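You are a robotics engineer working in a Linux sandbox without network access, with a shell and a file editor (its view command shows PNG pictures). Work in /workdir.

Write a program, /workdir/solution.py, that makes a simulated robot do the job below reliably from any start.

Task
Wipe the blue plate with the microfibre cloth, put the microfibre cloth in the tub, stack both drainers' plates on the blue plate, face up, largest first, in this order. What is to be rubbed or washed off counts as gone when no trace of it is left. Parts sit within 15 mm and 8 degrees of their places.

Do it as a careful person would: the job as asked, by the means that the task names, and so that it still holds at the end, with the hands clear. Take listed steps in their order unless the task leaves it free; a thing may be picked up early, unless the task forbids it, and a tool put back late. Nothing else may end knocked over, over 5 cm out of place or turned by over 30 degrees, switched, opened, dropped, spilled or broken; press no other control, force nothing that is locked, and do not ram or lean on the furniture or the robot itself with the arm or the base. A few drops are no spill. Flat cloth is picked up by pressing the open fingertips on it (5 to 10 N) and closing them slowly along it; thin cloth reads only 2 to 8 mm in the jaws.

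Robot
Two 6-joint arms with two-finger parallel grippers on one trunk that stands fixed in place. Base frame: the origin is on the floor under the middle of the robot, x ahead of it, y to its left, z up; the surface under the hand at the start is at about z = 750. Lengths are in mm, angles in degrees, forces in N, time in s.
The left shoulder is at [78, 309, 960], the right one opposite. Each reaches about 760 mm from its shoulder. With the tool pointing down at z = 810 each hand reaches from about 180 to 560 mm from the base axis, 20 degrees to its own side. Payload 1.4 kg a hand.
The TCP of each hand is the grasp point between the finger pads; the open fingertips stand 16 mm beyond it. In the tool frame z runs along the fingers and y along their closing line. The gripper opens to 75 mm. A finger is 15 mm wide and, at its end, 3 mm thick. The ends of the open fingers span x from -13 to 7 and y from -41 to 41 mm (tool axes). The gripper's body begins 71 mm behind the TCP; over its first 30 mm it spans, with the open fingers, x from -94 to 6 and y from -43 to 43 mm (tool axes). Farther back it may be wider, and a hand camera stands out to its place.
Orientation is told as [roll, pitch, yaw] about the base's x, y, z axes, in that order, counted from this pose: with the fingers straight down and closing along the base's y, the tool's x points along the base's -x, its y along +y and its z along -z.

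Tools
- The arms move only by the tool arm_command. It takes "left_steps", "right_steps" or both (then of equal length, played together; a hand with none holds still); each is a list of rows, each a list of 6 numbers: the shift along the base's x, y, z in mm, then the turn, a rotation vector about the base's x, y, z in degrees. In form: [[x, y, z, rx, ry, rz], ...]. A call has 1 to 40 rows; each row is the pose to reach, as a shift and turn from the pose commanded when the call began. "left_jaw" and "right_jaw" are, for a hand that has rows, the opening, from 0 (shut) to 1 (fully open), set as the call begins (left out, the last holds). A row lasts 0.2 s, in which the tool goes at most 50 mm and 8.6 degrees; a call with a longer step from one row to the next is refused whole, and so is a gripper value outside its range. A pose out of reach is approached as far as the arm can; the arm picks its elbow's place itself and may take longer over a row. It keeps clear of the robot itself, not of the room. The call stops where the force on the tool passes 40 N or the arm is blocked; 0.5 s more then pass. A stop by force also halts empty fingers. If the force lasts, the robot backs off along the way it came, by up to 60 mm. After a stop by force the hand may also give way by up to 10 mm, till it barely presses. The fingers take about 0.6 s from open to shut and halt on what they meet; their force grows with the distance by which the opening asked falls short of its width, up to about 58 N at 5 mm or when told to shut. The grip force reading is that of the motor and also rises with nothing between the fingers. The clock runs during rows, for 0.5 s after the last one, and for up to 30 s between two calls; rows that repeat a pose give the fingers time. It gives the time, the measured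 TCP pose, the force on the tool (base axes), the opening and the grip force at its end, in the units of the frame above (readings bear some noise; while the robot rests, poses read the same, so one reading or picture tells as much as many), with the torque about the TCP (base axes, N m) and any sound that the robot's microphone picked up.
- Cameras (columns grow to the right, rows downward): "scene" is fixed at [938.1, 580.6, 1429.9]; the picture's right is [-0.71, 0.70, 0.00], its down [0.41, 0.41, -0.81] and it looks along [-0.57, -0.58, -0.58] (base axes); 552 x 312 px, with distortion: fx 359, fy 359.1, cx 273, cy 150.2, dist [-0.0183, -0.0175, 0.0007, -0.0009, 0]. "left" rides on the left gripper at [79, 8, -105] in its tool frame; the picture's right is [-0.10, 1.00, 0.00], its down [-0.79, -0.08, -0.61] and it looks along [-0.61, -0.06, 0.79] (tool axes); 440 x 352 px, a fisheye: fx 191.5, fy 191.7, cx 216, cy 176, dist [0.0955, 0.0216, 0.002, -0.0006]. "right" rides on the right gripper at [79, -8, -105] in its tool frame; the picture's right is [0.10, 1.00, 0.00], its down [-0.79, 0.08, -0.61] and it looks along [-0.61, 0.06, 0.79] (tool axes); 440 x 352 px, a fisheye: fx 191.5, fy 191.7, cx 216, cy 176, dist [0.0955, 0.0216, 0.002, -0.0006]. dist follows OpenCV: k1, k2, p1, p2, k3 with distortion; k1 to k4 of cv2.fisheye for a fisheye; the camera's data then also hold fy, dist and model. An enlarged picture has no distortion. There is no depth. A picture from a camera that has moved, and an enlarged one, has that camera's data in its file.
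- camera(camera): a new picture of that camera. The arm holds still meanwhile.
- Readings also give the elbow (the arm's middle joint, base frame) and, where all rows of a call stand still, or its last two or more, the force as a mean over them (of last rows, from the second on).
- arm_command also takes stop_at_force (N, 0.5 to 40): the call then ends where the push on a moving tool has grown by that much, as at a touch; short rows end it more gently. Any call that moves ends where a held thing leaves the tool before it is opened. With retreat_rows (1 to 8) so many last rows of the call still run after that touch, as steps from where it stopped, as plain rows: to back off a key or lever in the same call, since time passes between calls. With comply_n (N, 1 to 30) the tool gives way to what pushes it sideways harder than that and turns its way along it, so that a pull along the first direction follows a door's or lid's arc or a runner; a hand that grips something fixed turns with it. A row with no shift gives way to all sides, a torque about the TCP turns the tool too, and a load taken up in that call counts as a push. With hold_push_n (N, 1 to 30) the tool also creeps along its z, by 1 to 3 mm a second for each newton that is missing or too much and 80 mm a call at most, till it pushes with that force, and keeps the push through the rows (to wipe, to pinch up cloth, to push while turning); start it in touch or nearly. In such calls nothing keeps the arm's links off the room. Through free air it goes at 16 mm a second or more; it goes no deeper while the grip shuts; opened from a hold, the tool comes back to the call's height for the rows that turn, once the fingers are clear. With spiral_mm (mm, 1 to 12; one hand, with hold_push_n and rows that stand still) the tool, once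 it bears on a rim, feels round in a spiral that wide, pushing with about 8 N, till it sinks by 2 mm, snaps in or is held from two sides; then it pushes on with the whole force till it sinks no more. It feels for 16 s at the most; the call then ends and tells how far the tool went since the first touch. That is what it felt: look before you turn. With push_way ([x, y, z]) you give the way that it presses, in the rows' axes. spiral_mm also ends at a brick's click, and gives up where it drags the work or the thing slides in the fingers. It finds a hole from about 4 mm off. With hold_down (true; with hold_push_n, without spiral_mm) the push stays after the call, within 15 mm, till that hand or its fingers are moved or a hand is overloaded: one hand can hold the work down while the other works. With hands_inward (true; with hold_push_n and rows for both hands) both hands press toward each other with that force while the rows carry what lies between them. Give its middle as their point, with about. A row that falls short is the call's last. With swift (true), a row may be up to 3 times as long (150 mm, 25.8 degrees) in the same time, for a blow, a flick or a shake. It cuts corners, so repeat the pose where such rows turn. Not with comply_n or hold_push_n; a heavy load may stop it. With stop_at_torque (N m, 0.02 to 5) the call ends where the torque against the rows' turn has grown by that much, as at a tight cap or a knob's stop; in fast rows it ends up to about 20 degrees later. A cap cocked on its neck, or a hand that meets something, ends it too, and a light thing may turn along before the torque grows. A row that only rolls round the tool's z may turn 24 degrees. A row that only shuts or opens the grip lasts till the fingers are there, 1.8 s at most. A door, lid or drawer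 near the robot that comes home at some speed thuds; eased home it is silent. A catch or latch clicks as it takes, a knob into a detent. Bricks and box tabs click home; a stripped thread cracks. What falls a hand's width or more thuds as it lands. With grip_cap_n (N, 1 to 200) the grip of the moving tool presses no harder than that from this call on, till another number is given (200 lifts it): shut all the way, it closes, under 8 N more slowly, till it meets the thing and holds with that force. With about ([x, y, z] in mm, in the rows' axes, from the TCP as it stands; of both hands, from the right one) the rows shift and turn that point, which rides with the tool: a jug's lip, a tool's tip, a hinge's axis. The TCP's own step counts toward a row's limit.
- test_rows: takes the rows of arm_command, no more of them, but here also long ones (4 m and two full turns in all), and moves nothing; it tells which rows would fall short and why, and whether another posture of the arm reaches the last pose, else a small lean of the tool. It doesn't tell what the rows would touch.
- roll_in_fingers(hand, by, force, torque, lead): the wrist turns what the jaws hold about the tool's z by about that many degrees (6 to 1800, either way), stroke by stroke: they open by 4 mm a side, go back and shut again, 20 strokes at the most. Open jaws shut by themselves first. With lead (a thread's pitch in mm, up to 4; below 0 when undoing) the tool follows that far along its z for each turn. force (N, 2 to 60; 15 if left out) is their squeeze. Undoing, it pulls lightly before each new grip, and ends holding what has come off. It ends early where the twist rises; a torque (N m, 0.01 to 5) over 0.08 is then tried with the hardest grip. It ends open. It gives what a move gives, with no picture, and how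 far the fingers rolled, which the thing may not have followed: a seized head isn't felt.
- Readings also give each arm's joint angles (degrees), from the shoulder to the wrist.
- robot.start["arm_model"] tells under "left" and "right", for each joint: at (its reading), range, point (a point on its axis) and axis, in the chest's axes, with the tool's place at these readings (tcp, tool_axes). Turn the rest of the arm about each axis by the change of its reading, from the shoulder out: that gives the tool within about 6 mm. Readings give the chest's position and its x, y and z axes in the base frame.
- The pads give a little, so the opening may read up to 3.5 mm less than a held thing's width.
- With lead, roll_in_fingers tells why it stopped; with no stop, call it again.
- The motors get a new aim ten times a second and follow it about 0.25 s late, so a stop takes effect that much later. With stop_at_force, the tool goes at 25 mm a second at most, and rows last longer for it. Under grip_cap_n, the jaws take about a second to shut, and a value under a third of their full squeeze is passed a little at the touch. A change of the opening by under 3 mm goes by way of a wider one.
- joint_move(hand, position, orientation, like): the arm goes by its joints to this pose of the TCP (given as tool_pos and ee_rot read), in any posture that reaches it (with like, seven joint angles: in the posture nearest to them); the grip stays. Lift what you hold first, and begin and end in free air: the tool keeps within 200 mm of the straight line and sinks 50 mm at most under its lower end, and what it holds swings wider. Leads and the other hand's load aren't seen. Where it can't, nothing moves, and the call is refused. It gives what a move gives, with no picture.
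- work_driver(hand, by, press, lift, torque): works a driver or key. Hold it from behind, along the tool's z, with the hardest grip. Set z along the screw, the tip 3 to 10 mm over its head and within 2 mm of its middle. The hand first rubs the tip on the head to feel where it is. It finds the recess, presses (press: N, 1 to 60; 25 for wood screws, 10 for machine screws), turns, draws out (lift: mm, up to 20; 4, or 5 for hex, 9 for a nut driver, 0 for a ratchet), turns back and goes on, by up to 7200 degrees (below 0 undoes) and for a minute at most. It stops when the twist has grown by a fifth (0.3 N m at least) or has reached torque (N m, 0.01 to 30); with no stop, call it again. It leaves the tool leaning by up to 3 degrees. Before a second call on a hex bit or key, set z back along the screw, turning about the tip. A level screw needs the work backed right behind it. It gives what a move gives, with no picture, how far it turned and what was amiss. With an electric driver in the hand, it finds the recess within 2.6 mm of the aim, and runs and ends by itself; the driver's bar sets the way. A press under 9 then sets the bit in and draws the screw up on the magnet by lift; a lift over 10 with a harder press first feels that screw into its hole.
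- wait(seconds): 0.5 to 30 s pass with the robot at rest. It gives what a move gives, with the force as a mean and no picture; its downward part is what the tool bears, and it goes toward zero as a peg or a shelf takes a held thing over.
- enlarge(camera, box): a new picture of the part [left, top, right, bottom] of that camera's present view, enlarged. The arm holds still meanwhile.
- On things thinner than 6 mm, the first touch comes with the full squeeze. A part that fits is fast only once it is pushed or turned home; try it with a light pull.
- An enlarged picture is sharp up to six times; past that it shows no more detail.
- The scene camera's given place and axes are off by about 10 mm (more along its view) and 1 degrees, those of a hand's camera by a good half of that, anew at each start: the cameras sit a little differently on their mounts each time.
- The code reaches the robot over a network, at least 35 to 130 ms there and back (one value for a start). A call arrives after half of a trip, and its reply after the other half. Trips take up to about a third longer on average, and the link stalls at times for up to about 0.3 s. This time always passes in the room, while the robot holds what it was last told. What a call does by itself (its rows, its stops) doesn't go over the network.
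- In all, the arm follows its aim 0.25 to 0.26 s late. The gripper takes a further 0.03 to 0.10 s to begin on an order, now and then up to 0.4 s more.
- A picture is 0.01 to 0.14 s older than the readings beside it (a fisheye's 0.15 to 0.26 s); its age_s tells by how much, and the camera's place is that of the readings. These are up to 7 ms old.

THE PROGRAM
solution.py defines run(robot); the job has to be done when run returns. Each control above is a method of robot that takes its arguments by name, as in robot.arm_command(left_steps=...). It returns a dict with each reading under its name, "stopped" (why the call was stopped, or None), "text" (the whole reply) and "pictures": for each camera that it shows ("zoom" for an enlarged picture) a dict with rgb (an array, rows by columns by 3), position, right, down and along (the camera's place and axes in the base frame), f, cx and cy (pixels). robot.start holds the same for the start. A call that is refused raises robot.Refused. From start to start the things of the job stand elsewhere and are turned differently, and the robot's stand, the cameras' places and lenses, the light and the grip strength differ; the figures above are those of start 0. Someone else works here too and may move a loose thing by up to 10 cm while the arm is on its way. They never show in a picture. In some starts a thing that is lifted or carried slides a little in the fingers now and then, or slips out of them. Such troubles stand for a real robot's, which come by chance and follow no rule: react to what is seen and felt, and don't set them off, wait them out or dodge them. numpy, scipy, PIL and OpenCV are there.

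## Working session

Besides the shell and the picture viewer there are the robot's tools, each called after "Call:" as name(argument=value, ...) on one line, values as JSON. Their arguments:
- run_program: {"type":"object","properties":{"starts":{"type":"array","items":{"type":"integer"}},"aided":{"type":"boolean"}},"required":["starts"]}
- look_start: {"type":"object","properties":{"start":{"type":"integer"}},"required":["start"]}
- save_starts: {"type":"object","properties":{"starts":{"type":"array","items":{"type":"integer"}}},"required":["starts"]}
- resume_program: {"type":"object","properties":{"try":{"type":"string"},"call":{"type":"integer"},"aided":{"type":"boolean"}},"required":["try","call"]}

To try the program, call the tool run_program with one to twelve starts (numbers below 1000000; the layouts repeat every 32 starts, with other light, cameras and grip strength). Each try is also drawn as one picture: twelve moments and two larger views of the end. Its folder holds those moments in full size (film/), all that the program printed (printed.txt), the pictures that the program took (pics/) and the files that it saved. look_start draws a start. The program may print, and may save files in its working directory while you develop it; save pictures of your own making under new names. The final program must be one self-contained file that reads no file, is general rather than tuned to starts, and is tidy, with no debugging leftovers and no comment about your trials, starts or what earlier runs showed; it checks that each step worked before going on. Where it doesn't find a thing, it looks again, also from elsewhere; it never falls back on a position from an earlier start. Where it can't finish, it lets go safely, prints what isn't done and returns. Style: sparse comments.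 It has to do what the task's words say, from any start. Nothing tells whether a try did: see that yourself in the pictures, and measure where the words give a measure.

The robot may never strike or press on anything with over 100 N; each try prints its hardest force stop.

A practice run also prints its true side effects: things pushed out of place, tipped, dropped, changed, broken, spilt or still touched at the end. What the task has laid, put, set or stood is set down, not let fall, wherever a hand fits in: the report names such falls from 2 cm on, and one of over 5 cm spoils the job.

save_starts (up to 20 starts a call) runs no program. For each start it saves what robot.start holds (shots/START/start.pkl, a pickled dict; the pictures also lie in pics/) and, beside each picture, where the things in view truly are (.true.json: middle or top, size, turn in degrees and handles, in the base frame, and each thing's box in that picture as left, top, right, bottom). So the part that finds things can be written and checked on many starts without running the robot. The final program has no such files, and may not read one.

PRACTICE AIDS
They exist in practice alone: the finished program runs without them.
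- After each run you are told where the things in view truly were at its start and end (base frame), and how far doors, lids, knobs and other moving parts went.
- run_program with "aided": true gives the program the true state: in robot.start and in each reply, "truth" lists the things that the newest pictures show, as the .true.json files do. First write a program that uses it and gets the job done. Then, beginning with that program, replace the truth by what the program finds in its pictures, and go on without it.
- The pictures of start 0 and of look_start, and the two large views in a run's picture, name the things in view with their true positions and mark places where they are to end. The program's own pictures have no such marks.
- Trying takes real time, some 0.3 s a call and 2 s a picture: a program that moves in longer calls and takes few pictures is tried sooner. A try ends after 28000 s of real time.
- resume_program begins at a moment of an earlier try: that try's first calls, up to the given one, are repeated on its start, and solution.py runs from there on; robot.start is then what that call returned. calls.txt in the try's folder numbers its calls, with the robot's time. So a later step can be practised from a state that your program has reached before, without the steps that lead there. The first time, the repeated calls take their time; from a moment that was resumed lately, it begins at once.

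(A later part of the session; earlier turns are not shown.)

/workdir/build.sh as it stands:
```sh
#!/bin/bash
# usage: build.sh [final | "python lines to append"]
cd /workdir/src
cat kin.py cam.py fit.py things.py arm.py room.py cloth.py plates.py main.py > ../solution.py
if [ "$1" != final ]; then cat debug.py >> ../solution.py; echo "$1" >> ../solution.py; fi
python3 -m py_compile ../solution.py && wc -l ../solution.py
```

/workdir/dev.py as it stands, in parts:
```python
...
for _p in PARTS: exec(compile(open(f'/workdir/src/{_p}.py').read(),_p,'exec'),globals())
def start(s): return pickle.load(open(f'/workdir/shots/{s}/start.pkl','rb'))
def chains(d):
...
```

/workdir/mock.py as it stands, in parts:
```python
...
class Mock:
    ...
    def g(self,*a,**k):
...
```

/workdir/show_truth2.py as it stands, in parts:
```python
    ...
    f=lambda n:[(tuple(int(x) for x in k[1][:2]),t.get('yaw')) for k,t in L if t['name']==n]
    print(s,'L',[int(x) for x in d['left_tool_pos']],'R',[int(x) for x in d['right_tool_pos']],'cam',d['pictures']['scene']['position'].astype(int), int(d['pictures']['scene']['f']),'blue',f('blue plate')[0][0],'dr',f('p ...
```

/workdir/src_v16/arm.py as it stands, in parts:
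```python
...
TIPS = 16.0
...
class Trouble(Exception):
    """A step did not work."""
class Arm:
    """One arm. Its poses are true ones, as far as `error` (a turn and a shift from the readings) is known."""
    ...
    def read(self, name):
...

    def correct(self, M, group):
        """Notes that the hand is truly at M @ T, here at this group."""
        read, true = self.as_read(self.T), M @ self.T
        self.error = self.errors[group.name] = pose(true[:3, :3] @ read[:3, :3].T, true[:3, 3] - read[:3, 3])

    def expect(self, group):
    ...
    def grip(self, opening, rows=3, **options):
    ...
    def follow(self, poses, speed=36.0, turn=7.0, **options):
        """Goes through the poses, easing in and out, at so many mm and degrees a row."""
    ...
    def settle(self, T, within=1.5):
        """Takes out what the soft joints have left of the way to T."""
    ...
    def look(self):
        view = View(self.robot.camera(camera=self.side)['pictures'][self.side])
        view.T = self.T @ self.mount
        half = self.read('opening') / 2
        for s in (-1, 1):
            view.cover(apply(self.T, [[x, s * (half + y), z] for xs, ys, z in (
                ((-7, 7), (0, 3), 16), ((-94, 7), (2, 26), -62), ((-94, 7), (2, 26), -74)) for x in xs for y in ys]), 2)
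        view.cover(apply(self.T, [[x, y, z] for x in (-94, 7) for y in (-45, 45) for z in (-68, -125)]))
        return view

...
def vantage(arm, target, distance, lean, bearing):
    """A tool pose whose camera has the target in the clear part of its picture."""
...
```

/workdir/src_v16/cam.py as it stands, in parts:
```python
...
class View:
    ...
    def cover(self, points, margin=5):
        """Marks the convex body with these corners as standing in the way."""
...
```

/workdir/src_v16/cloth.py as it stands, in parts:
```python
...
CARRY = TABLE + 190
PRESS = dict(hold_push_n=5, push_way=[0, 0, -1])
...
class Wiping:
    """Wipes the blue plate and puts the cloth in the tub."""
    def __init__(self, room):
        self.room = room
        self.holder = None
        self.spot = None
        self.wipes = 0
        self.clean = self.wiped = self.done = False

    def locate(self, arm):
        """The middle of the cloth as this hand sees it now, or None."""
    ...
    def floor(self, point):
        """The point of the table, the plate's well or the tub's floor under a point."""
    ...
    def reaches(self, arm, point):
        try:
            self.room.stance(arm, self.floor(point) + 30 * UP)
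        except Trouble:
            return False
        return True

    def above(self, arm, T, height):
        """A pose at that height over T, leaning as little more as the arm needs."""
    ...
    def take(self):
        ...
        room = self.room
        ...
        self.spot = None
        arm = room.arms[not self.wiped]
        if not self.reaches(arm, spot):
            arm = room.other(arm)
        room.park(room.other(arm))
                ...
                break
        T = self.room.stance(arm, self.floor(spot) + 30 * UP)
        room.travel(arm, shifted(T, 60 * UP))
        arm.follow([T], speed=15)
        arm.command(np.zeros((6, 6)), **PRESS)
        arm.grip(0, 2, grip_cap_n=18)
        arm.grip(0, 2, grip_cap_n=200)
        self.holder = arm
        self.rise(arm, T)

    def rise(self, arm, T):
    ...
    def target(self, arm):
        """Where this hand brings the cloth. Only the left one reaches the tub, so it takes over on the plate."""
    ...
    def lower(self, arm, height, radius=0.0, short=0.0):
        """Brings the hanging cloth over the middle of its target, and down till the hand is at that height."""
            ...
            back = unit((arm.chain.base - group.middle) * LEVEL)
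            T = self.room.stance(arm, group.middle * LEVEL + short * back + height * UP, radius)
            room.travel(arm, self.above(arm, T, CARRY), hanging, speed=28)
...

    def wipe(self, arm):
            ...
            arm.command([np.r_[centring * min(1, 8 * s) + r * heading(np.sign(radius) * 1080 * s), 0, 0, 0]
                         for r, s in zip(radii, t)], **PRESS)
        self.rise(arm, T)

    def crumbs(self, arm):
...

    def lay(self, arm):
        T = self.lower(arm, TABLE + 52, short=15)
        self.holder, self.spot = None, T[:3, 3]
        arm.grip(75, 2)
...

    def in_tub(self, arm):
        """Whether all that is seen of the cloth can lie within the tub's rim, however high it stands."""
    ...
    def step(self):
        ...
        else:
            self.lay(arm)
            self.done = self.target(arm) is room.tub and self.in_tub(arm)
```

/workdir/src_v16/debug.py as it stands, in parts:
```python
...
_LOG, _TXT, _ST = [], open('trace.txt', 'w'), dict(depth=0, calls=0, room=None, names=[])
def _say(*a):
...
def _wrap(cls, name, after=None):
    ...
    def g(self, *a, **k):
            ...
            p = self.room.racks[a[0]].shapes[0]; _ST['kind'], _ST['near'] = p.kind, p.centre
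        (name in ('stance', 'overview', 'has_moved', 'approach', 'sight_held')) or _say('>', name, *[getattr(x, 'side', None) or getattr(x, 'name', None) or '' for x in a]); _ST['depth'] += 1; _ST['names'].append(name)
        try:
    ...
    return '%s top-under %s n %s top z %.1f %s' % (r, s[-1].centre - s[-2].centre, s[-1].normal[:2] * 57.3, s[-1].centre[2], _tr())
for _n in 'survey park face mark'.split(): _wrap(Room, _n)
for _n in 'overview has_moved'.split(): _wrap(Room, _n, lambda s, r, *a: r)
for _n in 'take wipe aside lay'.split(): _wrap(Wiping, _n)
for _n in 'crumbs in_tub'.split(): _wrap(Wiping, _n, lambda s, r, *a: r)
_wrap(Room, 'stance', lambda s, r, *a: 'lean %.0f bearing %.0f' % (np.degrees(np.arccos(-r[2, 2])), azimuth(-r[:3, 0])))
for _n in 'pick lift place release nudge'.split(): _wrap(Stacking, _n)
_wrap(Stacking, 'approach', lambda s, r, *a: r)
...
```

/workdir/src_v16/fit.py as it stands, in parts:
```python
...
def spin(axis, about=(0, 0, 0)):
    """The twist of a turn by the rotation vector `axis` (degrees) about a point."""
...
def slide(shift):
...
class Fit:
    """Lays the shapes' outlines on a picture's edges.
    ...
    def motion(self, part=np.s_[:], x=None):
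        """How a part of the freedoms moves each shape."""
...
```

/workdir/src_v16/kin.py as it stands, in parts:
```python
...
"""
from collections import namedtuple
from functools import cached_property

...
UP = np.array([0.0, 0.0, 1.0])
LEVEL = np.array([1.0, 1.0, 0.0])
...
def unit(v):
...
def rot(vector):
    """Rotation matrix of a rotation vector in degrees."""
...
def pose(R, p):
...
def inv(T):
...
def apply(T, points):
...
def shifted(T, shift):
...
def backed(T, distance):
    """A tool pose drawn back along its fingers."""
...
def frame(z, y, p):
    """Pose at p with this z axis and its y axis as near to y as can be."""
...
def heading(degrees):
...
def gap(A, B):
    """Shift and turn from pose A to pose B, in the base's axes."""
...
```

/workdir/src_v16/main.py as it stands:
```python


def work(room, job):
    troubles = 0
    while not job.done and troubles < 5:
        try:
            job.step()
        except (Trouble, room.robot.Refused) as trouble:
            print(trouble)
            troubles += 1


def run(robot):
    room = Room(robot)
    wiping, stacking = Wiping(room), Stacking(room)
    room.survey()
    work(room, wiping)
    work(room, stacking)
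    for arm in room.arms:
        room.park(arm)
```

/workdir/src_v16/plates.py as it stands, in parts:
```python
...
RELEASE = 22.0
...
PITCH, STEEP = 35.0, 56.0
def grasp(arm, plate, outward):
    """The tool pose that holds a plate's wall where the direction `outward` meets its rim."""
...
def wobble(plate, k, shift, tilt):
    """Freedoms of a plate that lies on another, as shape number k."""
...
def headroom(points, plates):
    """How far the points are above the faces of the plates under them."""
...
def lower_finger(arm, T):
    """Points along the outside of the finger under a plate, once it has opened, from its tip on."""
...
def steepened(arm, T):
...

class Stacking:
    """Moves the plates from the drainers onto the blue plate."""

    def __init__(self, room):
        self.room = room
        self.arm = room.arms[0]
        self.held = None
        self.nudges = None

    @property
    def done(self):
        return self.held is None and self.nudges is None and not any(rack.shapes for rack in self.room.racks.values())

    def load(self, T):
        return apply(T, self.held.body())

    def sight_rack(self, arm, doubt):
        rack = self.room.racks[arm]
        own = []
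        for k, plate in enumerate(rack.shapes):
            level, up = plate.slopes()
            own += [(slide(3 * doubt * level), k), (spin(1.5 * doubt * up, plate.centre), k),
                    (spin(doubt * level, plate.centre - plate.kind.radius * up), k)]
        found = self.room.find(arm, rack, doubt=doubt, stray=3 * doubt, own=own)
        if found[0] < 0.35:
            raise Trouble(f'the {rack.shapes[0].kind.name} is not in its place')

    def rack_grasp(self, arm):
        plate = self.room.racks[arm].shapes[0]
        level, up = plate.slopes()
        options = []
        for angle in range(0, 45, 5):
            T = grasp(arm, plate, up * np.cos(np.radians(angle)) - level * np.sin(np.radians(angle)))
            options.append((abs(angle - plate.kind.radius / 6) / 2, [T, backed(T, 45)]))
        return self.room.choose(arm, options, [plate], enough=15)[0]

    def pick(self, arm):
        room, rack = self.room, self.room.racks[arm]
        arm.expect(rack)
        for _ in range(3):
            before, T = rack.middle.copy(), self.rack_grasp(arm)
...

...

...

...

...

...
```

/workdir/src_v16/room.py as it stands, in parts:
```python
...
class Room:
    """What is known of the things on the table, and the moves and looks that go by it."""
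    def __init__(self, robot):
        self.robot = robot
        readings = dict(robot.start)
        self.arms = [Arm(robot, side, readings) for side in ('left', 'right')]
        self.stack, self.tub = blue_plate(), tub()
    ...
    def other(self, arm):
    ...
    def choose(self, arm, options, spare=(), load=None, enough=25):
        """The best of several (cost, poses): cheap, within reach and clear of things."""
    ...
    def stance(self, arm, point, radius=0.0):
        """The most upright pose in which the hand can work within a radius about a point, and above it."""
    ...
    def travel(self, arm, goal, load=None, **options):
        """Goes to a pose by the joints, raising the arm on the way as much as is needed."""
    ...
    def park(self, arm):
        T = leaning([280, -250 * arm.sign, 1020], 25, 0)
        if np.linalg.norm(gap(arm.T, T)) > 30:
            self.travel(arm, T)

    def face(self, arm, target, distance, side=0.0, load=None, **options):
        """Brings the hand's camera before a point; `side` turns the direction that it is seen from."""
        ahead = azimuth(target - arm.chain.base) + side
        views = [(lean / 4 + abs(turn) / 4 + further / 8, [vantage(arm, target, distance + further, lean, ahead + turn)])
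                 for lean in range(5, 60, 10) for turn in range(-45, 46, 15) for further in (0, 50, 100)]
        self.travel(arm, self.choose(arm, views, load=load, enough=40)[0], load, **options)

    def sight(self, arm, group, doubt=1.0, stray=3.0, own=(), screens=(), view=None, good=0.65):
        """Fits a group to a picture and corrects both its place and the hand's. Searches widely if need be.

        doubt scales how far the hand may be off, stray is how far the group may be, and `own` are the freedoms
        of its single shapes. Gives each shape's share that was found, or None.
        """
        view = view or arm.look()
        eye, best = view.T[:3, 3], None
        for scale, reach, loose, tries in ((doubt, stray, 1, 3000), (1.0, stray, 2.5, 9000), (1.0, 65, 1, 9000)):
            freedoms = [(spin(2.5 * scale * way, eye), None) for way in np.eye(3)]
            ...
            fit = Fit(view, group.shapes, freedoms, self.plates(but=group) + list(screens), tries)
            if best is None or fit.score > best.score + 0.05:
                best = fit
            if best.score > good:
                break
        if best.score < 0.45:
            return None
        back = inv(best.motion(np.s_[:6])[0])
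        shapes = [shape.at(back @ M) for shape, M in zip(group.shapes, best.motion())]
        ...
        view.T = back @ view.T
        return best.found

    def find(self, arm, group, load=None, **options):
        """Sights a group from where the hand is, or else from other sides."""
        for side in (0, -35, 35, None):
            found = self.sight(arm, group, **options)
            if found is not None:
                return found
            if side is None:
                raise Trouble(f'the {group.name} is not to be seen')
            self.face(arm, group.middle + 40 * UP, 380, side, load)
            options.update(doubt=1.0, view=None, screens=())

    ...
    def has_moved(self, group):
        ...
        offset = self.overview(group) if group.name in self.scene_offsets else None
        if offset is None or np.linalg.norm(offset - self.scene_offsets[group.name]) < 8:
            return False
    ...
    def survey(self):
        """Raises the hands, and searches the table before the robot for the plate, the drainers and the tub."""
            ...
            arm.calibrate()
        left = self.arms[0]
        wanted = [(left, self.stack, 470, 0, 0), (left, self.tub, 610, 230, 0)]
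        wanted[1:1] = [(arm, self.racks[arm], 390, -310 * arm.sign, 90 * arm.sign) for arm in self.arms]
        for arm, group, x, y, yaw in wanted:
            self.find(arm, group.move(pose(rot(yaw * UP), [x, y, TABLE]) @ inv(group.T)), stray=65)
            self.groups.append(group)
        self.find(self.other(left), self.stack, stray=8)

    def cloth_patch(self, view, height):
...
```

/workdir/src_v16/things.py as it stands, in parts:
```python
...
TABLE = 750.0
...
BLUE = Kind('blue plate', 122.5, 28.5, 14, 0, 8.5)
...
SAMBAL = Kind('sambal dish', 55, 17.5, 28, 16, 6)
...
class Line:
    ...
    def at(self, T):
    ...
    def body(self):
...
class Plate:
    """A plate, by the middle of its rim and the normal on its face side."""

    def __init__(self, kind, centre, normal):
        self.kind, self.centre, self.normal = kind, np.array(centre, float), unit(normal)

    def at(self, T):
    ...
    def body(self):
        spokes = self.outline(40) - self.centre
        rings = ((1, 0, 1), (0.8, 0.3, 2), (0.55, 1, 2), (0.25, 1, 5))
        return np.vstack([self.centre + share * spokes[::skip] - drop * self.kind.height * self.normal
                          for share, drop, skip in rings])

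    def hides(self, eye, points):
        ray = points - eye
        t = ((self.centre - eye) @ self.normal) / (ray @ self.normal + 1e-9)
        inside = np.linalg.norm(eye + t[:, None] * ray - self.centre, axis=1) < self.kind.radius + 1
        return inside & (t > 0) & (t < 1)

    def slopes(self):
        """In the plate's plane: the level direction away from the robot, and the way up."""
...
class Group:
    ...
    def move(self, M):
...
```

View /workdir/pics/a.png

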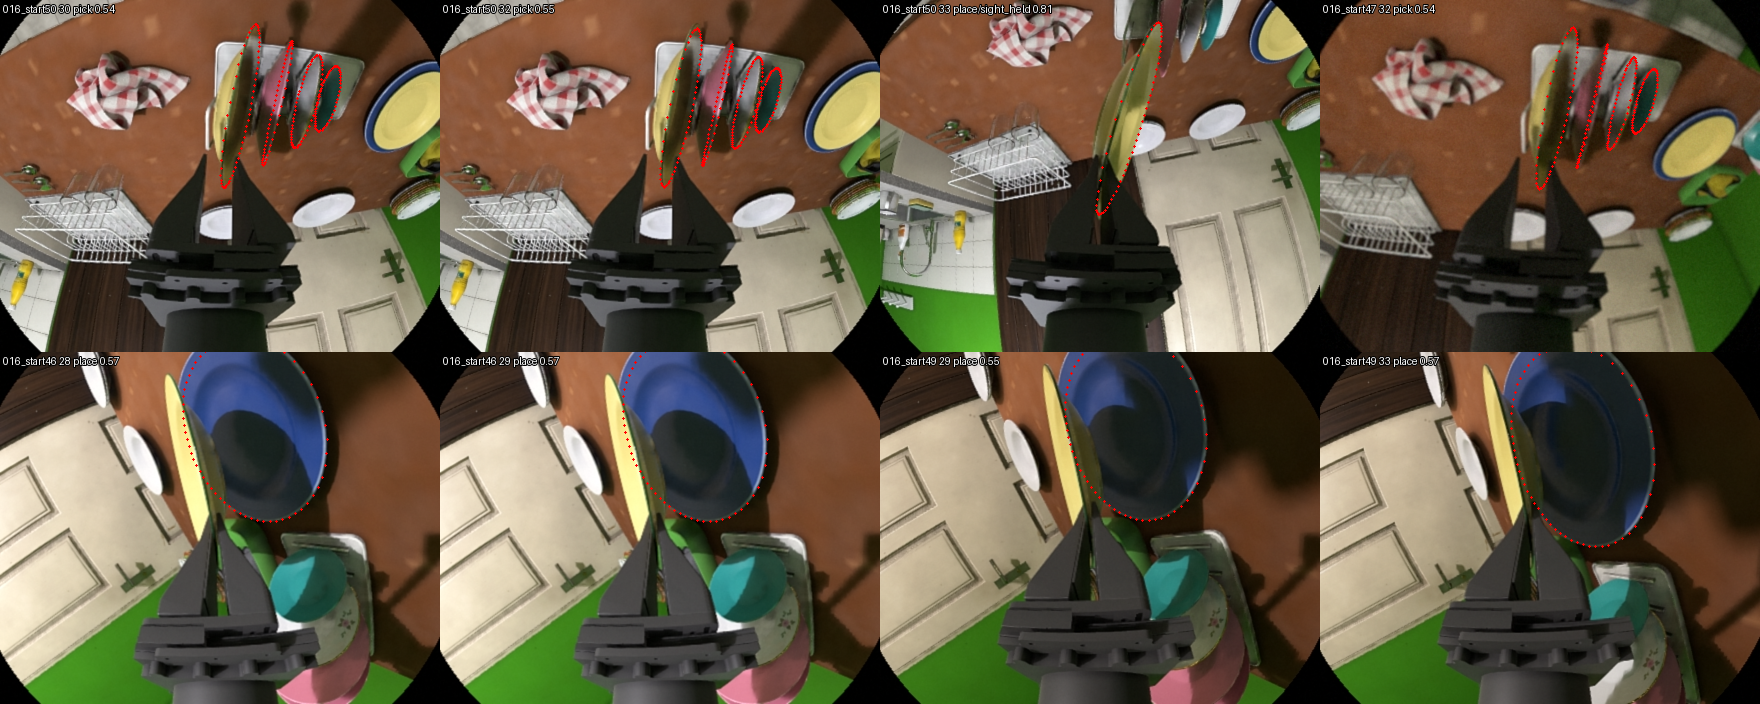

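```bash
cd /workdir; python3 - <<'EOF'
def edit(path, *pairs):
    s=open(path).read()
    for a,b in pairs:
        assert s.count(a)==1,(path,a,s.count(a))
        s=s.replace(a,b)
    open(path,'w').write(s)

edit('src/kin.py',("from collections import namedtuple\n","from collections import Counter, namedtuple\nfrom contextlib import suppress\n"))

edit('src/things.py',
('''    """A plate, by the middle of its rim and the normal on its face side."""

''','''    """A plate, by the middle of its rim and the normal on its face side."""
    # circles on its bowl, as shares of its radius and of its height below the rim
    RINGS = ((1, 0), (0.8, 0.3), (0.55, 1), (0.25, 1))

'''),
('''        rings = ((1, 0, 1), (0.8, 0.3, 2), (0.55, 1, 2), (0.25, 1, 5))
        return np.vstack([self.centre + share * spokes[::skip] - drop * self.kind.height * self.normal
                          for share, drop, skip in rings])
''','''        return np.vstack([self.centre + share * spokes[::skip] - drop * self.kind.height * self.normal
                          for (share, drop), skip in zip(self.RINGS, (1, 2, 2, 5))])
'''),
('''        ray = points - eye
        t = ((self.centre - eye) @ self.normal) / (ray @ self.normal + 1e-9)
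        inside = np.linalg.norm(eye + t[:, None] * ray - self.centre, axis=1) < self.kind.radius + 1
        return inside & (t > 0) & (t < 1)
''','''        ray, hidden = points - eye, False
        for share, drop in self.RINGS[:3]:
            centre = self.centre - drop * self.kind.height * self.normal - eye
            t = (centre @ self.normal) / (ray @ self.normal + 1e-9)
            inside = np.linalg.norm(t[:, None] * ray - centre, axis=1) < share * self.kind.radius + 1
            hidden = hidden | inside & (t > 0) & (t < 1)
        return hidden
'''))

edit('src/arm.py',
('''    def correct(self, M, group):''','''    def near(self, T, within):
        return np.linalg.norm(gap(self.T, T)) < within

    def correct(self, M, group):'''),
('''        for s in (-1, 1):
            view.cover(apply(self.T, [[x, s * (half + y), z] for xs, ys, z in (
                ((-7, 7), (0, 3), 16), ((-94, 7), (2, 26), -62), ((-94, 7), (2, 26), -74)) for x in xs for y in ys]), 2)
''','''        sections = ((-7, 7), (0, 3), 16), ((-94, 7), (2, 26), -62), ((-94, 7), (2, 26), -74)
        for s in (-1, 1):
            view.cover(apply(self.T, [[x, s * (half + y), z] for xs, ys, z in sections for x in xs for y in ys]), 2)
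'''))

edit('src/room.py',
('''        if np.linalg.norm(gap(arm.T, T)) > 30:
            self.travel(arm, T)
''','''        if not arm.near(T, 30):
            self.travel(arm, T)

    def withdraw(self):
        """Draws each low hand back along its fingers, and up."""
        for arm in self.arms:
            if arm.T[2, 3] < TABLE + 215:
                T = backed(arm.T, 30)
                with suppress(*self.mishaps):
                    arm.follow([T, shifted(T, 55 * UP)], speed=15)
'''),
('''        self.robot = robot
        readings''','''        self.robot = robot
        self.mishaps = Trouble, robot.Refused
        readings'''),
('''        views = [(lean / 4 + abs(turn) / 4 + further / 8, [vantage(arm, target, distance + further, lean, ahead + turn)])
                 for lean in range(5, 60, 10) for turn in range(-45, 46, 15) for further in (0, 50, 100)]
''','''        views = [(lean / 4 + abs(turn) / 4 + more / 8, [vantage(arm, target, distance + more, lean, ahead + turn)])
                 for lean in range(5, 60, 10) for turn in range(-45, 46, 15) for more in (0, 50, 100)]
'''),
('''own=(), screens=(), view=None, good=0.65):''','''own=(), screens=(), view=None, good=0.65, needed=None):'''),
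('''        doubt scales how far the hand may be off, stray is how far the group may be, and `own` are the freedoms
        of its single shapes. Gives each shape's share that was found, or None.
''','''        doubt scales how far the hand may be off, stray is how far the group may be, and `own` are the freedoms
        of its single shapes. Tells whether it was found, and with it the shape numbered `needed`.
'''),
('''        eye, best = view.T[:3, 3], None
''','''        eye, best, merit = view.T[:3, 3], None, -1.0
'''),
('''            if best is None or fit.score > best.score + 0.05:
                best = fit
            if best.score > good:
                break
        if best.score < 0.45:
            return None
''','''            score = fit.score if needed is None else min(fit.score, fit.found[needed] + 0.05)
            if score > merit + 0.05:
                best, merit = fit, score
            if merit > good:
                break
        if merit < 0.45:
            return False
'''),
('''        return best.found
''','''        return True
'''),
('''        for side in (0, -35, 35, None):
            found = self.sight(arm, group, **options)
            if found is not None:
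                return found
            if side is None:
                raise Trouble(f'the {group.name} is not to be seen')
            self.face(arm, group.middle + 40 * UP, 380, side, load)
''','''        sides = [0, -35, 35]
        while not self.sight(arm, group, **options):
            if not sides:
                raise Trouble(f'the {group.name} is not seen as it should be')
            self.face(arm, group.middle + 40 * UP, 380, sides.pop(0), load)
'''),
('''self.scene_offsets[group.name]) < 8:''','''self.scene_offsets[group.name]) < 18:'''),
('''        left = self.arms[0]
        wanted = [(left, self.stack, 470, 0, 0), (left, self.tub, 610, 230, 0)]
        wanted[1:1] = [(arm, self.racks[arm], 390, -310 * arm.sign, 90 * arm.sign) for arm in self.arms]
        for arm, group, x, y, yaw in wanted:
''','''        left, right = self.arms
        self.groups = []
        for arm, group, x, y, yaw in ((left, self.stack, 470, 0, 0), (left, self.racks[left], 390, 310, -90),
                                      (right, self.racks[right], 390, -310, 90), (left, self.tub, 610, 230, 0)):
'''),
('''        self.find(self.other(left), self.stack, stray=8)
''','''        self.find(right, self.stack, stray=8)
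'''))

edit('src/cloth.py',
('''        self.spot = None
        self.wipes = 0
        self.clean = self.wiped = self.done = False
''','''        self.spot = self.source = None
        self.wipes = 0
        self.clean = self.wiped = self.stowed = False

    @property
    def due(self):
        return ['wipe the blue plate'] * (not self.wiped) + ['put the cloth in the tub'] * (not self.stowed)
'''),
('''        arm = room.arms[not self.wiped]
''','''        arm = room.arms[0 if self.wiped else 1]
'''),
('''        T = self.room.stance(arm, self.floor(spot) + 30 * UP)
        room.travel(arm, shifted(T, 60 * UP))
        arm.follow([T], speed=15)
''','''        T = self.source = room.stance(arm, self.floor(spot) + 30 * UP)
        room.travel(arm, shifted(T, 60 * UP))
        self.spot = self.locate(arm)
        if self.spot is None or np.linalg.norm(self.spot - spot) > 55:
            raise Trouble('the cloth is not under the hand')
        arm.follow([T], speed=15)
'''),
('''        self.holder = arm
        self.rise(arm, T)
''','''        self.holder, self.spot = arm, None
        self.rise(arm, T)
'''),
('''            T = self.room.stance(arm, group.middle * LEVEL + short''','''            T = room.stance(arm, group.middle * LEVEL + short'''),
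('''                         for r, s in zip(radii, t)], **PRESS)
''','''                         for r, s in zip(radii, t)], **PRESS)
            self.check_grip(arm)
'''),
('''    def lay(self, arm):
        T = self.lower(arm, TABLE + 52, short=15)
        self.holder''','''    def lay(self, arm, T):
        self.holder'''),
('''            self.lay(arm)
            self.done = self.target(arm) is room.tub and self.in_tub(arm)
''','''            self.lay(arm, self.lower(arm, TABLE + 52, short=15))
            if self.target(arm) is room.tub:
                self.stowed = self.in_tub(arm)
                if not self.stowed:
                    raise Trouble('the cloth does not lie in the tub')

    def let_go(self):
        """Lays a cloth that is still held back where it was taken."""
        arm = self.holder
        if arm is not None:
            T = shifted(self.source, 15 * UP)
            self.room.travel(arm, self.above(arm, T, CARRY), hanging, speed=28)
            arm.follow([shifted(T, 70 * UP), T], speed=20)
            self.lay(arm, T)
'''))

s=open('src/plates.py').read()
head=s[:s.index('class Stacking:')]
open('src/plates.py','w').write(head+'''class Stacking:
    """Moves the plates from the drainers onto the blue plate."""

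    def __init__(self, room):
        self.room = room
        self.arm = room.arms[0]
        # the plate in the hand (in the tool's frame), as it stood in its slot, and the tool's way out of there
        self.held = self.slot = self.way_out = None
        self.unsettled = False
        # counts from the moment that a plate is let go till it is seen to lie well
        self.nudges = None
        self.askew = []

    @property
    def due(self):
        plates = [plate for rack in self.room.racks.values() for plate in rack.shapes]
        if self.held is not None or self.nudges is not None:
            plates.append(self.slot)
        return [f'stack the {plate.kind.name}' for plate in sorted(plates, key=lambda plate: -plate.kind.radius)]

    def load(self, T):
        return apply(T, self.held.body())

    def sight_rack(self, arm, doubt):
        rack = self.room.racks[arm]
        own = []
        for k, plate in enumerate(rack.shapes):
            level, up = plate.slopes()
            foot = plate.centre - plate.kind.radius * up
            twists = [slide(3 * level), spin(1.5 * up, plate.centre), spin(level, foot)]
            if k == 0 and self.unsettled:
                twists = [4 * twist for twist in twists] + [slide(4 * up), slide(6 * plate.normal)]
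            own += [(doubt * twist, k) for twist in twists]
        self.room.find(arm, rack, doubt=doubt, stray=3 * doubt, own=own, needed=0)

    def rack_grasp(self, arm):
        plate = self.room.racks[arm].shapes[0]
        level, up = plate.slopes()
        options = []
        for angle in range(0, 45, 5):
            T = grasp(arm, plate, up * np.cos(np.radians(angle)) - level * np.sin(np.radians(angle)))
            options.append((abs(angle - plate.kind.radius / 6) / 2, [T, backed(T, 45)]))
        return self.room.choose(arm, options, [plate], enough=15)[0]

    def lookout(self, arm):
        """A pose above and before the next plate, from which its rim is in view."""
        front = unit(self.room.racks[arm].shapes[0].normal * LEVEL)
        T = shifted(backed(self.rack_grasp(arm), 80), 60 * front)
        views = [(turn / 2, [T @ pose(rot([0, -turn, 0]), np.zeros(3))]) for turn in range(0, 40, 5)]
        return self.room.choose(arm, views)[0]

    def pick(self, arm):
        room, rack = self.room, self.room.racks[arm]
        kind = rack.shapes[0].kind
        arm.expect(rack)
        for _ in range(3):
            room.travel(arm, self.lookout(arm), jaw=22)
            self.sight_rack(arm, 1.0)
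            if arm.near(self.lookout(arm), 45):
                break
        T = backed(self.rack_grasp(arm), kind.grip + 18)
        arm.follow([shifted(T, 10 * UP), T], speed=25)
        self.sight_rack(arm, 0.4)
        T = self.rack_grasp(arm)
        if not arm.near(backed(T, kind.grip + 18), 35):
            raise Trouble(f'the {kind.name} is not under the hand')
        self.unsettled = True
        arm.follow([backed(T, kind.grip + 6)], speed=15)
        arm.settle(backed(T, kind.grip + 6))
        arm.follow([T], speed=12)
        arm.settle(T, 2.5)
        if not 1 < arm.grip(0, 4) < 6.5:
            arm.grip(22)
            raise Trouble(f'the {kind.name} was not gripped')
        plate = rack.shapes[0]
        self.way_out = [T] + self.lift_path(arm, plate, T)
        self.slot, self.held, self.unsettled = rack.shapes.pop(0), plate.at(inv(T)), False
        arm.follow(self.way_out[1:], speed=25, turn=5)

    def lift_path(self, arm, plate, T):
        """The poses that draw a plate up out of its slot, till it is clear of those before it."""
        level, up = plate.slopes()
        tops = [other.centre[2] + other.kind.radius * up[2] for other in self.room.racks[arm].shapes[1:]]
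        rise = (max(tops + [TABLE + 45]) - TABLE + 35) / up[2]
        options = []
        for turn in range(0, 50, 5):
            for ahead in (0, 25, 50):
                path = []
                for t in np.linspace(0, 1, 7):
                    R = rot(np.cross(level, up) * turn * t)
                    centre = plate.centre + up * (20 + (rise - 20) * t) + level * ahead * t + 2 * plate.normal
                    path.append(pose(R, centre - R @ plate.centre) @ T)
                options.append((turn / 2 + ahead / 25, path))
        return self.room.choose(arm, options, [plate])

    def check_grip(self, arm):
        """A plate that has left the fingers is looked for next on the stack, if it was over it, or else in its slot."""
        if arm.read('opening') > 0.8:
            return
        stack, plate = self.room.stack, self.held.at(arm.T)
        if plate.normal[2] > 0.7 and np.linalg.norm((plate.centre - stack.middle) * LEVEL) < BLUE.radius:
            stack.shapes.append(self.resting())
            self.nudges = 0
        else:
            self.room.racks[arm].shapes.insert(0, self.slot)
            self.unsettled = True
        self.held = None
        raise Trouble(f'the {plate.kind.name} slipped out of the fingers')

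    def sight_held(self, arm, doubt):
        """Measures how the plate sits in the fingers, in a new picture, which it gives."""
        self.check_grip(arm)
        T, view = arm.T, arm.look()
        (x, y, z), point = T[:3, :3].T, T[:3, 3]
        for scale, good in ((doubt, 0.6), (3.0, 0.5)):
            firm = min(scale, 1)
            freedoms = [spin(4 * firm * x, point), spin(7 * scale * y, point), spin(3 * firm * z, point),
                        slide(3 * scale * z), slide(2 * scale * x), slide(1.2 * firm * y)]
            fit = Fit(view, [self.held.at(T)], [(twist, None) for twist in freedoms])
            if fit.score > good:
                self.held = self.held.at(inv(T) @ fit.motion()[0] @ T)
                break
        return view

    def sight_stack(self, arm, doubt):
        """Sights the held plate and the stack behind it in one picture."""
        view, stack = self.sight_held(arm, 0.4 + 0.3 * doubt), self.room.stack
        own = wobble(stack.shapes[-1], -1, 1.5, 0.4) if len(stack.shapes) > 1 else []
        self.room.find(arm, stack, self.load, doubt=doubt, stray=3 * doubt, own=own, view=view,
                       screens=[self.held.at(arm.T)])

    def seat(self, kind, under):
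        """Where a plate belongs on another: in its middle, but drawn toward the middle of the whole stack."""
        inward = (self.room.stack.middle - under.centre) * LEVEL
        inward *= min(1, (2 + 0.3 * (under.kind.radius - kind.radius)) / (np.linalg.norm(inward) + 1e-6))
        return Plate(kind, under.centre + inward + (under.kind.floor - under.kind.height + kind.height) * UP, UP)

    def resting(self):
        return self.seat(self.held.kind, self.room.stack.shapes[-1])

    def offered(self, bearing, tilt, height=None):
        """The tool pose that holds the plate at its resting place with its far edge tilted down, or so high over it.

        It is held out by as much as the finger under it draws it back afterwards.
        """
        kind, under = self.held.kind, self.room.stack.shapes[-1].kind
        point = self.resting().centre + (9 if kind is under is SAMBAL else 3.5) * heading(bearing)
        if height is not None:
            point += (height + kind.radius * np.sin(np.radians(tilt))) * UP
        in_hand = frame(self.held.normal, -self.held.centre, self.held.centre)
        return frame(UP, -heading(bearing), point) @ pose(rot([tilt, 0, 0]), np.zeros(3)) @ inv(in_hand)

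    def approach(self, arm):
        """The bearing and the least tilt with which the arm can set the plate down."""
        options, ways = [], {}
        for tilt in PITCH - self.held.kind.slope + np.arange(0, 22, 3):
            dip = self.held.kind.radius * np.sin(np.radians(tilt))
            for bearing in range(-30, 91, 5):
                T = self.offered(bearing * arm.sign, tilt)
                poses = [shifted(T, -0.4 * dip * UP), shifted(T, 90 * UP), backed(steepened(arm, T), 30)]
                options.append((1.2 * tilt + abs(bearing - 35) / 20, poses))
                ways[id(poses)] = bearing * arm.sign, tilt
        return ways[id(self.room.choose(arm, options, self.room.stack.shapes, enough=22))]

    def place(self, arm):
        room, stack, kind = self.room, self.room.stack, self.held.kind
        self.sight_held(arm, 1.0)
        arm.expect(stack)
        for _ in range(3):
            bearing, tilt = self.approach(arm)
            room.travel(arm, self.offered(bearing, tilt, 70), self.load, speed=28, turn=5.5)
            self.sight_stack(arm, 1.0)
            if arm.near(self.offered(bearing, tilt, 70), 45):
                break
        arm.follow([self.offered(bearing, tilt, 28)], speed=15)
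        self.sight_stack(arm, 0.4)
        if not arm.near(self.offered(bearing, tilt, 28), 35):
            raise Trouble(f'the {kind.name} is not over the stack')
        T, dip = self.offered(bearing, tilt), kind.radius * np.sin(np.radians(tilt))
        T = shifted(T, max(1 - headroom(lower_finger(arm, T), stack.shapes), 0.85 * dip - 2) * UP)
        arm.follow([shifted(T, 11 * UP)], speed=12)
        arm.follow([T], speed=8)
        self.release(arm, T)

    def release(self, arm, T):
        """With the plate's far edge resting, lets its near edge down on the lower finger and slips out from under."""
        stack = self.room.stack
        T, back, path, rise = steepened(arm, T), -unit(T[:3, 2] * LEVEL), [], -np.inf
        for run in (3, 11, 19, 27, 35):
            rise = max(rise + 2, 2 - headroom(lower_finger(arm, shifted(T, run * back)), stack.shapes))
            path.append(shifted(T, run * back + rise * UP))
        arm.grip(RELEASE, 2)
        stack.shapes.append(self.resting())
        self.held, self.nudges = None, 0
        arm.follow(path, speed=8, turn=4)
        arm.follow([shifted(backed(arm.T, 15), 55 * UP)], speed=25)

    def misfit(self, arm):
        """The way from where the top plate lies to where it belongs."""
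        stack = self.room.stack
        own = wobble(stack.shapes[-1], -1, 7, 2)
        if len(stack.shapes) > 2:
            own += wobble(stack.shapes[-2], -2, 1.5, 0.4)
        self.room.find(arm, stack, doubt=0.8, own=own, good=0.8, needed=-1)
        under, top = stack.shapes[-2:]
        return (self.seat(top.kind, under).centre - top.centre) * LEVEL

    def touch(self, arm, way):
        """The tool pose with the fingertips in the top plate's well, on the side to which it has to go."""
        top = self.room.stack.shapes[-1]
        point = top.centre - (top.kind.height - top.kind.floor) * top.normal + 0.2 * top.kind.radius * unit(way)
        return backed(pose(self.room.stance(arm, point + TIPS * UP, 15)[:3, :3], point), TIPS)

    def nudge(self, arm, way):
        """Sets the shut fingertips in the top plate's well and slides the plate home."""
        self.room.travel(arm, shifted(self.touch(arm, way), 45 * UP), jaw=0)
        way = self.misfit(arm)
        T = shifted(self.touch(arm, way), 8 * UP)
        arm.follow([T], speed=12)
        arm.settle(T, 2.5)
        goal = arm.T[:3, 3] + way
        arm.follow([shifted(arm.T, -22 * UP)], speed=8)
        for _ in range(3):
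            way = (goal - arm.T[:3, 3]) * LEVEL
            if np.linalg.norm(way) > 2:
                arm.follow([shifted(arm.T, way)], speed=6)
        arm.follow([shifted(arm.T, 70 * UP)], speed=20)

    def centre(self, arm):
        """Checks how the top plate lies, and puts it right."""
        way = self.misfit(arm)
        while np.linalg.norm(way) > 7.5 and self.nudges < 3:
            self.nudges += 1
            self.nudge(arm, way)
            way = self.misfit(arm)
        if np.linalg.norm(way) > 20:
            self.askew.append(self.slot.kind.name)
        self.nudges = None

    def step(self):
        """Does what is due next. Of two plates of one size, the hand that is at work takes its own first."""
        room = self.room
        if self.held is not None:
            self.place(self.arm)
        elif self.nudges is not None:
            self.centre(self.arm)
        else:
            self.arm = max((arm for arm in (self.arm, room.other(self.arm)) if room.racks[arm].shapes),
                           key=lambda arm: room.racks[arm].shapes[0].kind.radius)
            room.park(room.other(self.arm))
            self.pick(self.arm)

    def let_go(self):
        """Puts a plate that is still held back in its slot."""
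        arm = self.arm
        if self.held is not None:
            arm.expect(self.room.racks[arm])
            self.room.travel(arm, self.way_out[-1], self.load, speed=28, turn=5.5)
            arm.follow(self.way_out[::-1], speed=12, turn=4)
            arm.grip(22)
            self.room.racks[arm].shapes.insert(0, self.slot)
            self.held = None
''')

open('src/main.py','w').write('''

# ---------------------------------------------------------------- the job

def work(room, job):
    """Runs a job's steps, drawing back and trying again after a mishap, till it is done or gets no further."""
    setbacks = Counter()
    while job.due and setbacks[len(job.due)] < 7:
        try:
            job.step()
        except room.mishaps as mishap:
            print(f'Setback: {mishap}')
            setbacks[len(job.due)] += 1
            room.withdraw()
    job.let_go()


def run(robot):
    room = Room(robot)
    wiping, stacking = Wiping(room), Stacking(room)
    try:
        room.survey()
        work(room, wiping)
        if not wiping.due:
            work(room, stacking)
    except room.mishaps as mishap:
        print(f'Stopped: {mishap}')
    room.withdraw()
    for arm in room.arms:
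        with suppress(*room.mishaps):
            room.park(arm)
    undone = wiping.due + stacking.due + [f'centre the {name}' for name in stacking.askew]
    if wiping.wiped and not wiping.clean:
        undone.insert(0, 'get the last specks off the blue plate')
    print('Not done: ' + ', '.join(undone) if undone else 'Done.')
''')
edit('src/debug.py',("'pick lift place release nudge'","'pick place release nudge let_go'"),("'take wipe aside lay'","'take wipe aside lay let_go'"),("'survey park face mark'","'survey face mark withdraw'"),
("*[getattr(x, 'side', None) or getattr(x, 'name', None) or '' for x in a]","*[getattr(x, 'side', None) or getattr(x, 'name', None) or '' for x in a]"))
EOF
./build.sh ""; awk 'length>120{print FILENAME": "FNR}' src/{kin,cam,fit,things,arm,room,cloth,plates,main}.py; cat mock.py
```

```text
1453 ../solution.py
import os; os.environ['PARTS']='kin cam fit things arm room cloth plates'
from dev import *
import dev
class Mock:
    class Refused(Exception): pass
    def __init__(s,d):
        s.start=d; s.ch=chains(d); s.T={k:tool_of(d,k) for k in s.ch}; s.t=0; s.op={'left':75,'right':75}; s.worst=[]; s.tag=''
    def arm_command(s,**o):
        out={'stopped':None}
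        for k in s.ch:
            if k+'_steps' in o:
                T0=s.T[k]; prev=np.zeros(6)
                for r in np.array(o[k+'_steps']):
                    assert np.linalg.norm(r[:3]-prev[:3])<=50 and np.linalg.norm(rotvec(rot(r[3:])@rot(prev[3:]).T))<=8.6; prev=r
                    T=pose(rot(r[3:])@T0[:3,:3],T0[:3,3]+r[:3]); q=s.ch[k].solve(T)
                    arm=[a for a in s.room.arms if a.side==k][0]
                    sl=s.room.slack(arm,q,s.room.obstacles(s.spare()),s.load())
                    s.worst.append((sl,s.tag,k,s.ch[k].margin(q)))
                s.T[k]=T; s.t+=0.2*len(o[k+'_steps'])+0.5
                if k+'_jaw' in o: s.op[k]=max(2.5,o[k+'_jaw']*75)
                qq=np.zeros(7); qq[s.ch[k].used]=q
                out.update({k+'_tool_pos':T[:3,3],k+'_ee_rot':Rotation.from_matrix(T[:3,:3]@TOOL_DOWN.T).as_euler('xyz',degrees=True),k+'_joint angles':qq,k+'_opening':s.op[k]})
        return out
def tagged(cls,name):
    f=getattr(cls,name)
    def g(self,*a,**k):
        old=M.tag; M.tag=old+'/'+name+(self.room.racks[a[0]].shapes[0].kind.name[:3] if name=='pick' else self.held.kind.name[:3] if name=='place' else '')
        try: return f(self,*a,**k)
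        finally: M.tag=old
    setattr(cls,name,g)
for n in('take','wipe','aside','lay','in_tub'): tagged(Wiping,n)
for n in('pick','lift','place'): tagged(Stacking,n)
for n in('park','travel'): tagged(Room,n)
Arm.look=lambda s:None; Arm.calibrate=lambda s:True
Room.sight=lambda s,arm,g,**k:np.ones(len(g.shapes))
Stacking.sight_held=lambda *a:None; Wiping.crumbs=lambda *a:0; Room.overview=lambda *a:None; Wiping.in_tub=lambda *a:True
_ap=Stacking.approach
def ap(s,arm):
    r=_ap(s,arm); INFO.append('%s%s%d/%d'%(arm.side[0],s.held.kind.name[:2],abs(r[0]),r[1])); return r
Stacking.approach=ap
_st=Room.stance
def st(s,arm,*a):
    r=_st(s,arm,*a); k='%s%s%.0f/%.0f'%(arm.side[0],M.tag.split('/')[-1],np.degrees(np.arccos(-r[2,2])),azimuth(-r[:3,0]))
    if M.tag and k not in INFO: INFO.append(k)
    return r
Room.stance=st
def one(s,cloth=True,plates=True,move={}):
    global M,INFO
    d=start(s); tr=truth(s); M=Mock(d); room=Room(M); M.room=room; INFO=[]
    b=np.array([t for t in tr if t['name']=='blue plate'][0]['centre'])*LEVEL+UP*750
    room.stack.move(pose(np.eye(3),b+move.get('blue',0))); room.tub.move(pose(np.eye(3),b+[145,240,0]+move.get('tub',0)))
    for a in room.arms:
        t=[t for t in tr if t['name']=='plate drainer' and t['yaw']*a.sign>0][0]
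        room.racks[a].move(pose(rot(UP*t['yaw']),np.r_[t['centre'][:2],750]))
    room.groups=[room.stack,room.tub,*room.racks.values()]
    W,S=Wiping(room),Stacking(room); c0=b+[137,-231,28]+move.get('cloth',0); last=[c0]
    M.spare=lambda:room.stack.shapes+room.tub.shapes+([room.racks[S.arm].shapes[0]] if M.tag.startswith('/pick') and not S.held and 'travel' not in M.tag else [])
    M.load=lambda:(S.load if S.held and 'travel' in M.tag else None)
    def patch(s,v,h):
        if W.spot is not None: last[0]=W.spot*LEVEL+h*UP
        return last[0][None],np.ones(1)
    Room.cloth_patch=patch
    for a in room.arms: a.follow([shifted(a.T,UP*max(0,990-a.T[2,3])),leaning([280,-170*a.sign,1020],25,0)])
    M.worst=[]; t0=time.time()
    try:
        while cloth and not W.stowed:
            W.step()
            if W.spot is not None: last[0]=W.spot
        tc=M.t
        room.park(room.arms[1])
        while plates and any(r.shapes for r in room.racks.values()): S.step()
    except Trouble as e: print('TROUBLE',e,M.tag); import traceback; print([f.name for f in traceback.extract_tb(e.__traceback__) if f.name!='g'])
    w={}
    for sl,tag,k,m in M.worst: w[k[0]+tag]=min(w.get(k[0]+tag,(99,0)),(round(sl),round(m)))
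    print(s,b[:2],'t%.0f cpu%.0f'%(M.t,time.time()-t0),' '.join(INFO),sorted([(v,k) for k,v in w.items() if v[0]<12])[:6])
if __name__=='__main__':
    Stacking.misfit=lambda *a:np.zeros(3); dev.print=lambda *a:None
    for s in eval(sys.argv[1]): one(s)
```

```bash
cd /workdir; python3 - <<'EOF'
def edit(path, *pairs):
    s=open(path).read()
    for a,b in pairs:
        assert s.count(a)==1,(path,a,s.count(a))
        s=s.replace(a,b)
    open(path,'w').write(s)
edit('src/plates.py',
('''        self.unsettled = True
        arm.follow([backed(T, kind.grip + 6)], speed=15)
''','''        self.way_out, self.unsettled = [T] + self.lift_path(arm, T), True
        arm.follow([backed(T, kind.grip + 6)], speed=15)
'''),
('''        plate = rack.shapes[0]
        self.way_out = [T] + self.lift_path(arm, plate, T)
        self.slot, self.held, self.unsettled = rack.shapes.pop(0), plate.at(inv(T)), False
''','''        self.slot = rack.shapes.pop(0)
        self.held, self.unsettled = self.slot.at(inv(T)), False
'''),
('''    def lift_path(self, arm, plate, T):
        """The poses that draw a plate up out of its slot, till it is clear of those before it."""
        level, up = plate.slopes()
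        tops = [other.centre[2] + other.kind.radius * up[2] for other in self.room.racks[arm].shapes[1:]]
''','''    def lift_path(self, arm, T):
        """The poses that draw the next plate up out of its slot, till it is clear of those before it."""
        plate, *others = self.room.racks[arm].shapes
        level, up = plate.slopes()
        tops = [other.centre[2] + other.kind.radius * up[2] for other in others]
'''))
edit('mock.py',("for n in('pick','lift','place')","for n in('pick','place')"),
("Room.sight=lambda s,arm,g,**k:np.ones(len(g.shapes))","Room.sight=lambda s,arm,g,**k:True"),
("while plates and any(r.shapes for r in room.racks.values()): S.step()","while plates and S.due: S.step()"))
import pickle,glob
for s in (3,4,5,6,7,8,10,12,13,15,17,19):
    d=pickle.load(open(f'shots/{s}/start.pkl','rb')); print(s,d['right_tool_pos'],d['left_tool_pos'])
EOF
python3 mock.py "[0,2,9,14]" | cut -c1-420
```

```text
3 [247.1, -487.0, 987.4] [277.4, 441.6, 987.1]
4 [244.9, -483.7, 986.7] [275.7, 438.4, 986.4]
5 [297.2, -153.7, 1026.7] [276.9, 442.1, 985.3]
6 [248.0, -481.4, 1017.2] [276.4, 442.0, 987.1]
7 [247.1, -482.7, 987.7] [278.3, 443.3, 988.4]
8 [302.9, -143.3, 1019.1] [280.5, 443.0, 986.7]
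10 [245.8, -482.4, 986.6] [277.6, 442.5, 1010.8]
12 [258.9, -83.0, 989.1] [261.8, 461.8, 987.5]
13 [310.5, -126.5, 989.4] [265.5, 464.4, 987.0]
15 [311.6, -117.3, 988.6] [335.0, 209.3, 989.2]
17 [261.2, -461.9, 985.9] [263.0, 463.6, 985.5]
19 [279.1, -443.8, 987.7] [243.3, 481.0, 1017.0]
0 [490. -40.] t290 cpu4 rtake25/3 rwipe20/31 ltake20/-40 len35/18 ren35/18 rsn35/10 lsn35/10 lsn35/10 lca35/12 rca35/12 rsa35/7 lsa35/7 []
2 [440.  10.] t290 cpu4 rtake15/9 rwipe20/39 ltake5/-39 len35/18 ren35/18 rsn35/10 lsn35/10 lsn35/10 lca35/12 rca35/12 rsa35/7 lsa35/7 []
9 [490.  60.] t290 cpu4 rtake35/-17 rwipe35/40 ltake10/-31 len35/18 ren35/18 rsn35/10 lsn35/10 lsn35/10 lca35/12 rca35/12 rsa35/7 lsa35/7 []
14 [490.  60.] t289 cpu4 rtake30/-7 rwipe35/40 ltake10/-31 len30/18 ren35/18 rsn35/10 lsn35/10 lsn35/10 lca35/12 rca35/12 rsa35/7 lsa35/7 []
```

```bash
cd /workdir; cat > src/inject.py <<'EOF'


_POS = {3: [247.1, -487.0], 4: [244.9, -483.7], 5: [297.2, -153.7], 6: [248.0, -481.4], 7: [247.1, -482.7], 8: [302.9, -143.3], 10: [245.8, -482.4],
        12: [258.9, -83.0], 13: [310.5, -126.5], 15: [311.6, -117.3], 17: [261.2, -461.9], 19: [279.1, -443.8]}
_F = {}
def _fault(kind):
    k = len(_ST['room'].stack.shapes) - 1
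    v = _F.pop((kind, k), None)
    if v is not None: _say('FAULT', kind, k, v)
    return v
def _drop(arm, opening=14):
    arm.grip(opening, 2); arm.grip(0, 3); raise Trouble('test: it left the hand')
def _stale(group, d):
    group.move(pose(np.eye(3), np.r_[d, 0.]))
_follow = Arm.follow
def _fo(self, poses, *a, **k):
    st = _ST.get('stacking')
    if st is not None and st.held is not None and _ST['names'][-1:] == ['pick']:
        n = _fault('lift')
        if n: _follow(self, poses[:n], *a, **k); _drop(self)
    return _follow(self, poses, *a, **k)
Arm.follow = _fo
_sr = Stacking.sight_rack
def _sr2(self, arm, doubt):
    d = _fault('rack1' if doubt == 1 else 'rack2')
    if d is not None: _stale(self.room.racks[arm], d)
    return _sr(self, arm, doubt)
Stacking.sight_rack = _sr2
_pk = Stacking.pick
def _pk2(self, arm):
    d = _fault('rack0')
    if d is not None: _stale(self.room.racks[arm], d)
    return _pk(self, arm)
Stacking.pick = _pk2
_pl = Stacking.place
def _pl2(self, arm):
    d = _fault('stack0')
    if d is not None: _stale(self.room.stack, d)
    return _pl(self, arm)
Stacking.place = _pl2
_ss = Stacking.sight_stack
def _ss2(self, arm, doubt):
    if ('never', len(self.room.stack.shapes) - 1) in _F: raise Trouble('test: never')
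    d = _fault('slide1' if doubt == 1 else 'slide2')
    if d is not None: self.held = self.held.at(pose(rot([0, d[0], 0]), [0, 0, d[1]]))
    if doubt < 1:
        if _fault('over'): _drop(arm, 30)
        d = _fault('stack2')
        if d is not None: _stale(self.room.stack, d)
    return _ss(self, arm, doubt)
Stacking.sight_stack = _ss2
_lo = Wiping.lower
def _lo2(self, arm, *a, **k):
    if ('never' + arm.side, 0) in _F: raise Trouble('test: never')
    if _fault('cloth' + arm.side): _drop(arm, 60)
    d = _fault('target' + arm.side)
    if d is not None: _stale(self.target(arm), d)
    return _lo(self, arm, *a, **k)
Wiping.lower = _lo2
_lc = Wiping.locate
def _lc2(self, arm):
    r = _lc(self, arm); _ST['n'] = _ST.get('n', 0) + 1
    d = _fault('locate%d' % _ST['n'])
    return r if d is None or r is None else r + np.r_[d, 0]
Wiping.locate = _lc2
_run2 = run
def run(robot):
    s = min(_POS, key=lambda s: np.linalg.norm(np.array(_POS[s]) - robot.start['right_tool_pos'][:2]))
    part, faults = PLAN[s]
    _F.update(faults)
    if part == 'plates': Wiping.due = []
    if part == 'cloth': Stacking.due = []
    _run2(robot)
EOF
cat > plan.py <<'EOF'
PLAN = {
 3: ('plates', {('lift',0):1, ('lift',2):1, ('lift',5):1, ('lift',7):1}),
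 4: ('plates', {('lift',1):3, ('lift',3):3, ('lift',6):3, ('lift',8):3}),
 5: ('plates', {('lift',0):2, ('lift',4):2, ('lift',6):2, ('over',2):1, ('over',8):1}),
 6: ('plates', {('rack0',0):[-70,70], ('rack0',1):[0,100], ('rack0',4):[-100,0], ('rack0',8):[0,-100], ('stack0',0):[-100,0], ('stack0',3):[60,-70], ('stack0',7):[-70,60]}),
 7: ('plates', {('rack2',0):[60,0], ('rack2',3):[0,50], ('rack2',6):[-50,-50], ('stack2',1):[-60,0], ('stack2',5):[0,80], ('slide1',2):[20,5], ('slide2',4):[-15,4], ('slide2',7):[25,-3]}),
 8: ('plates', {('never',1):1}),
 10: ('cloth', {('clothright',0):1}),
 12: ('cloth', {('locate1',0):[-60,-80], ('locate3',0):[-40,-80], ('targetleft',0):[-70,-70]}),
 13: ('cloth', {('clothleft',0):1, ('targetright',0):[-60,70]}),
 15: ('cloth', {('neverright',0):1}),
}
EOF
./build.sh "$(cat src/inject.py plan.py)"
```

```text
1537 ../solution.py
```

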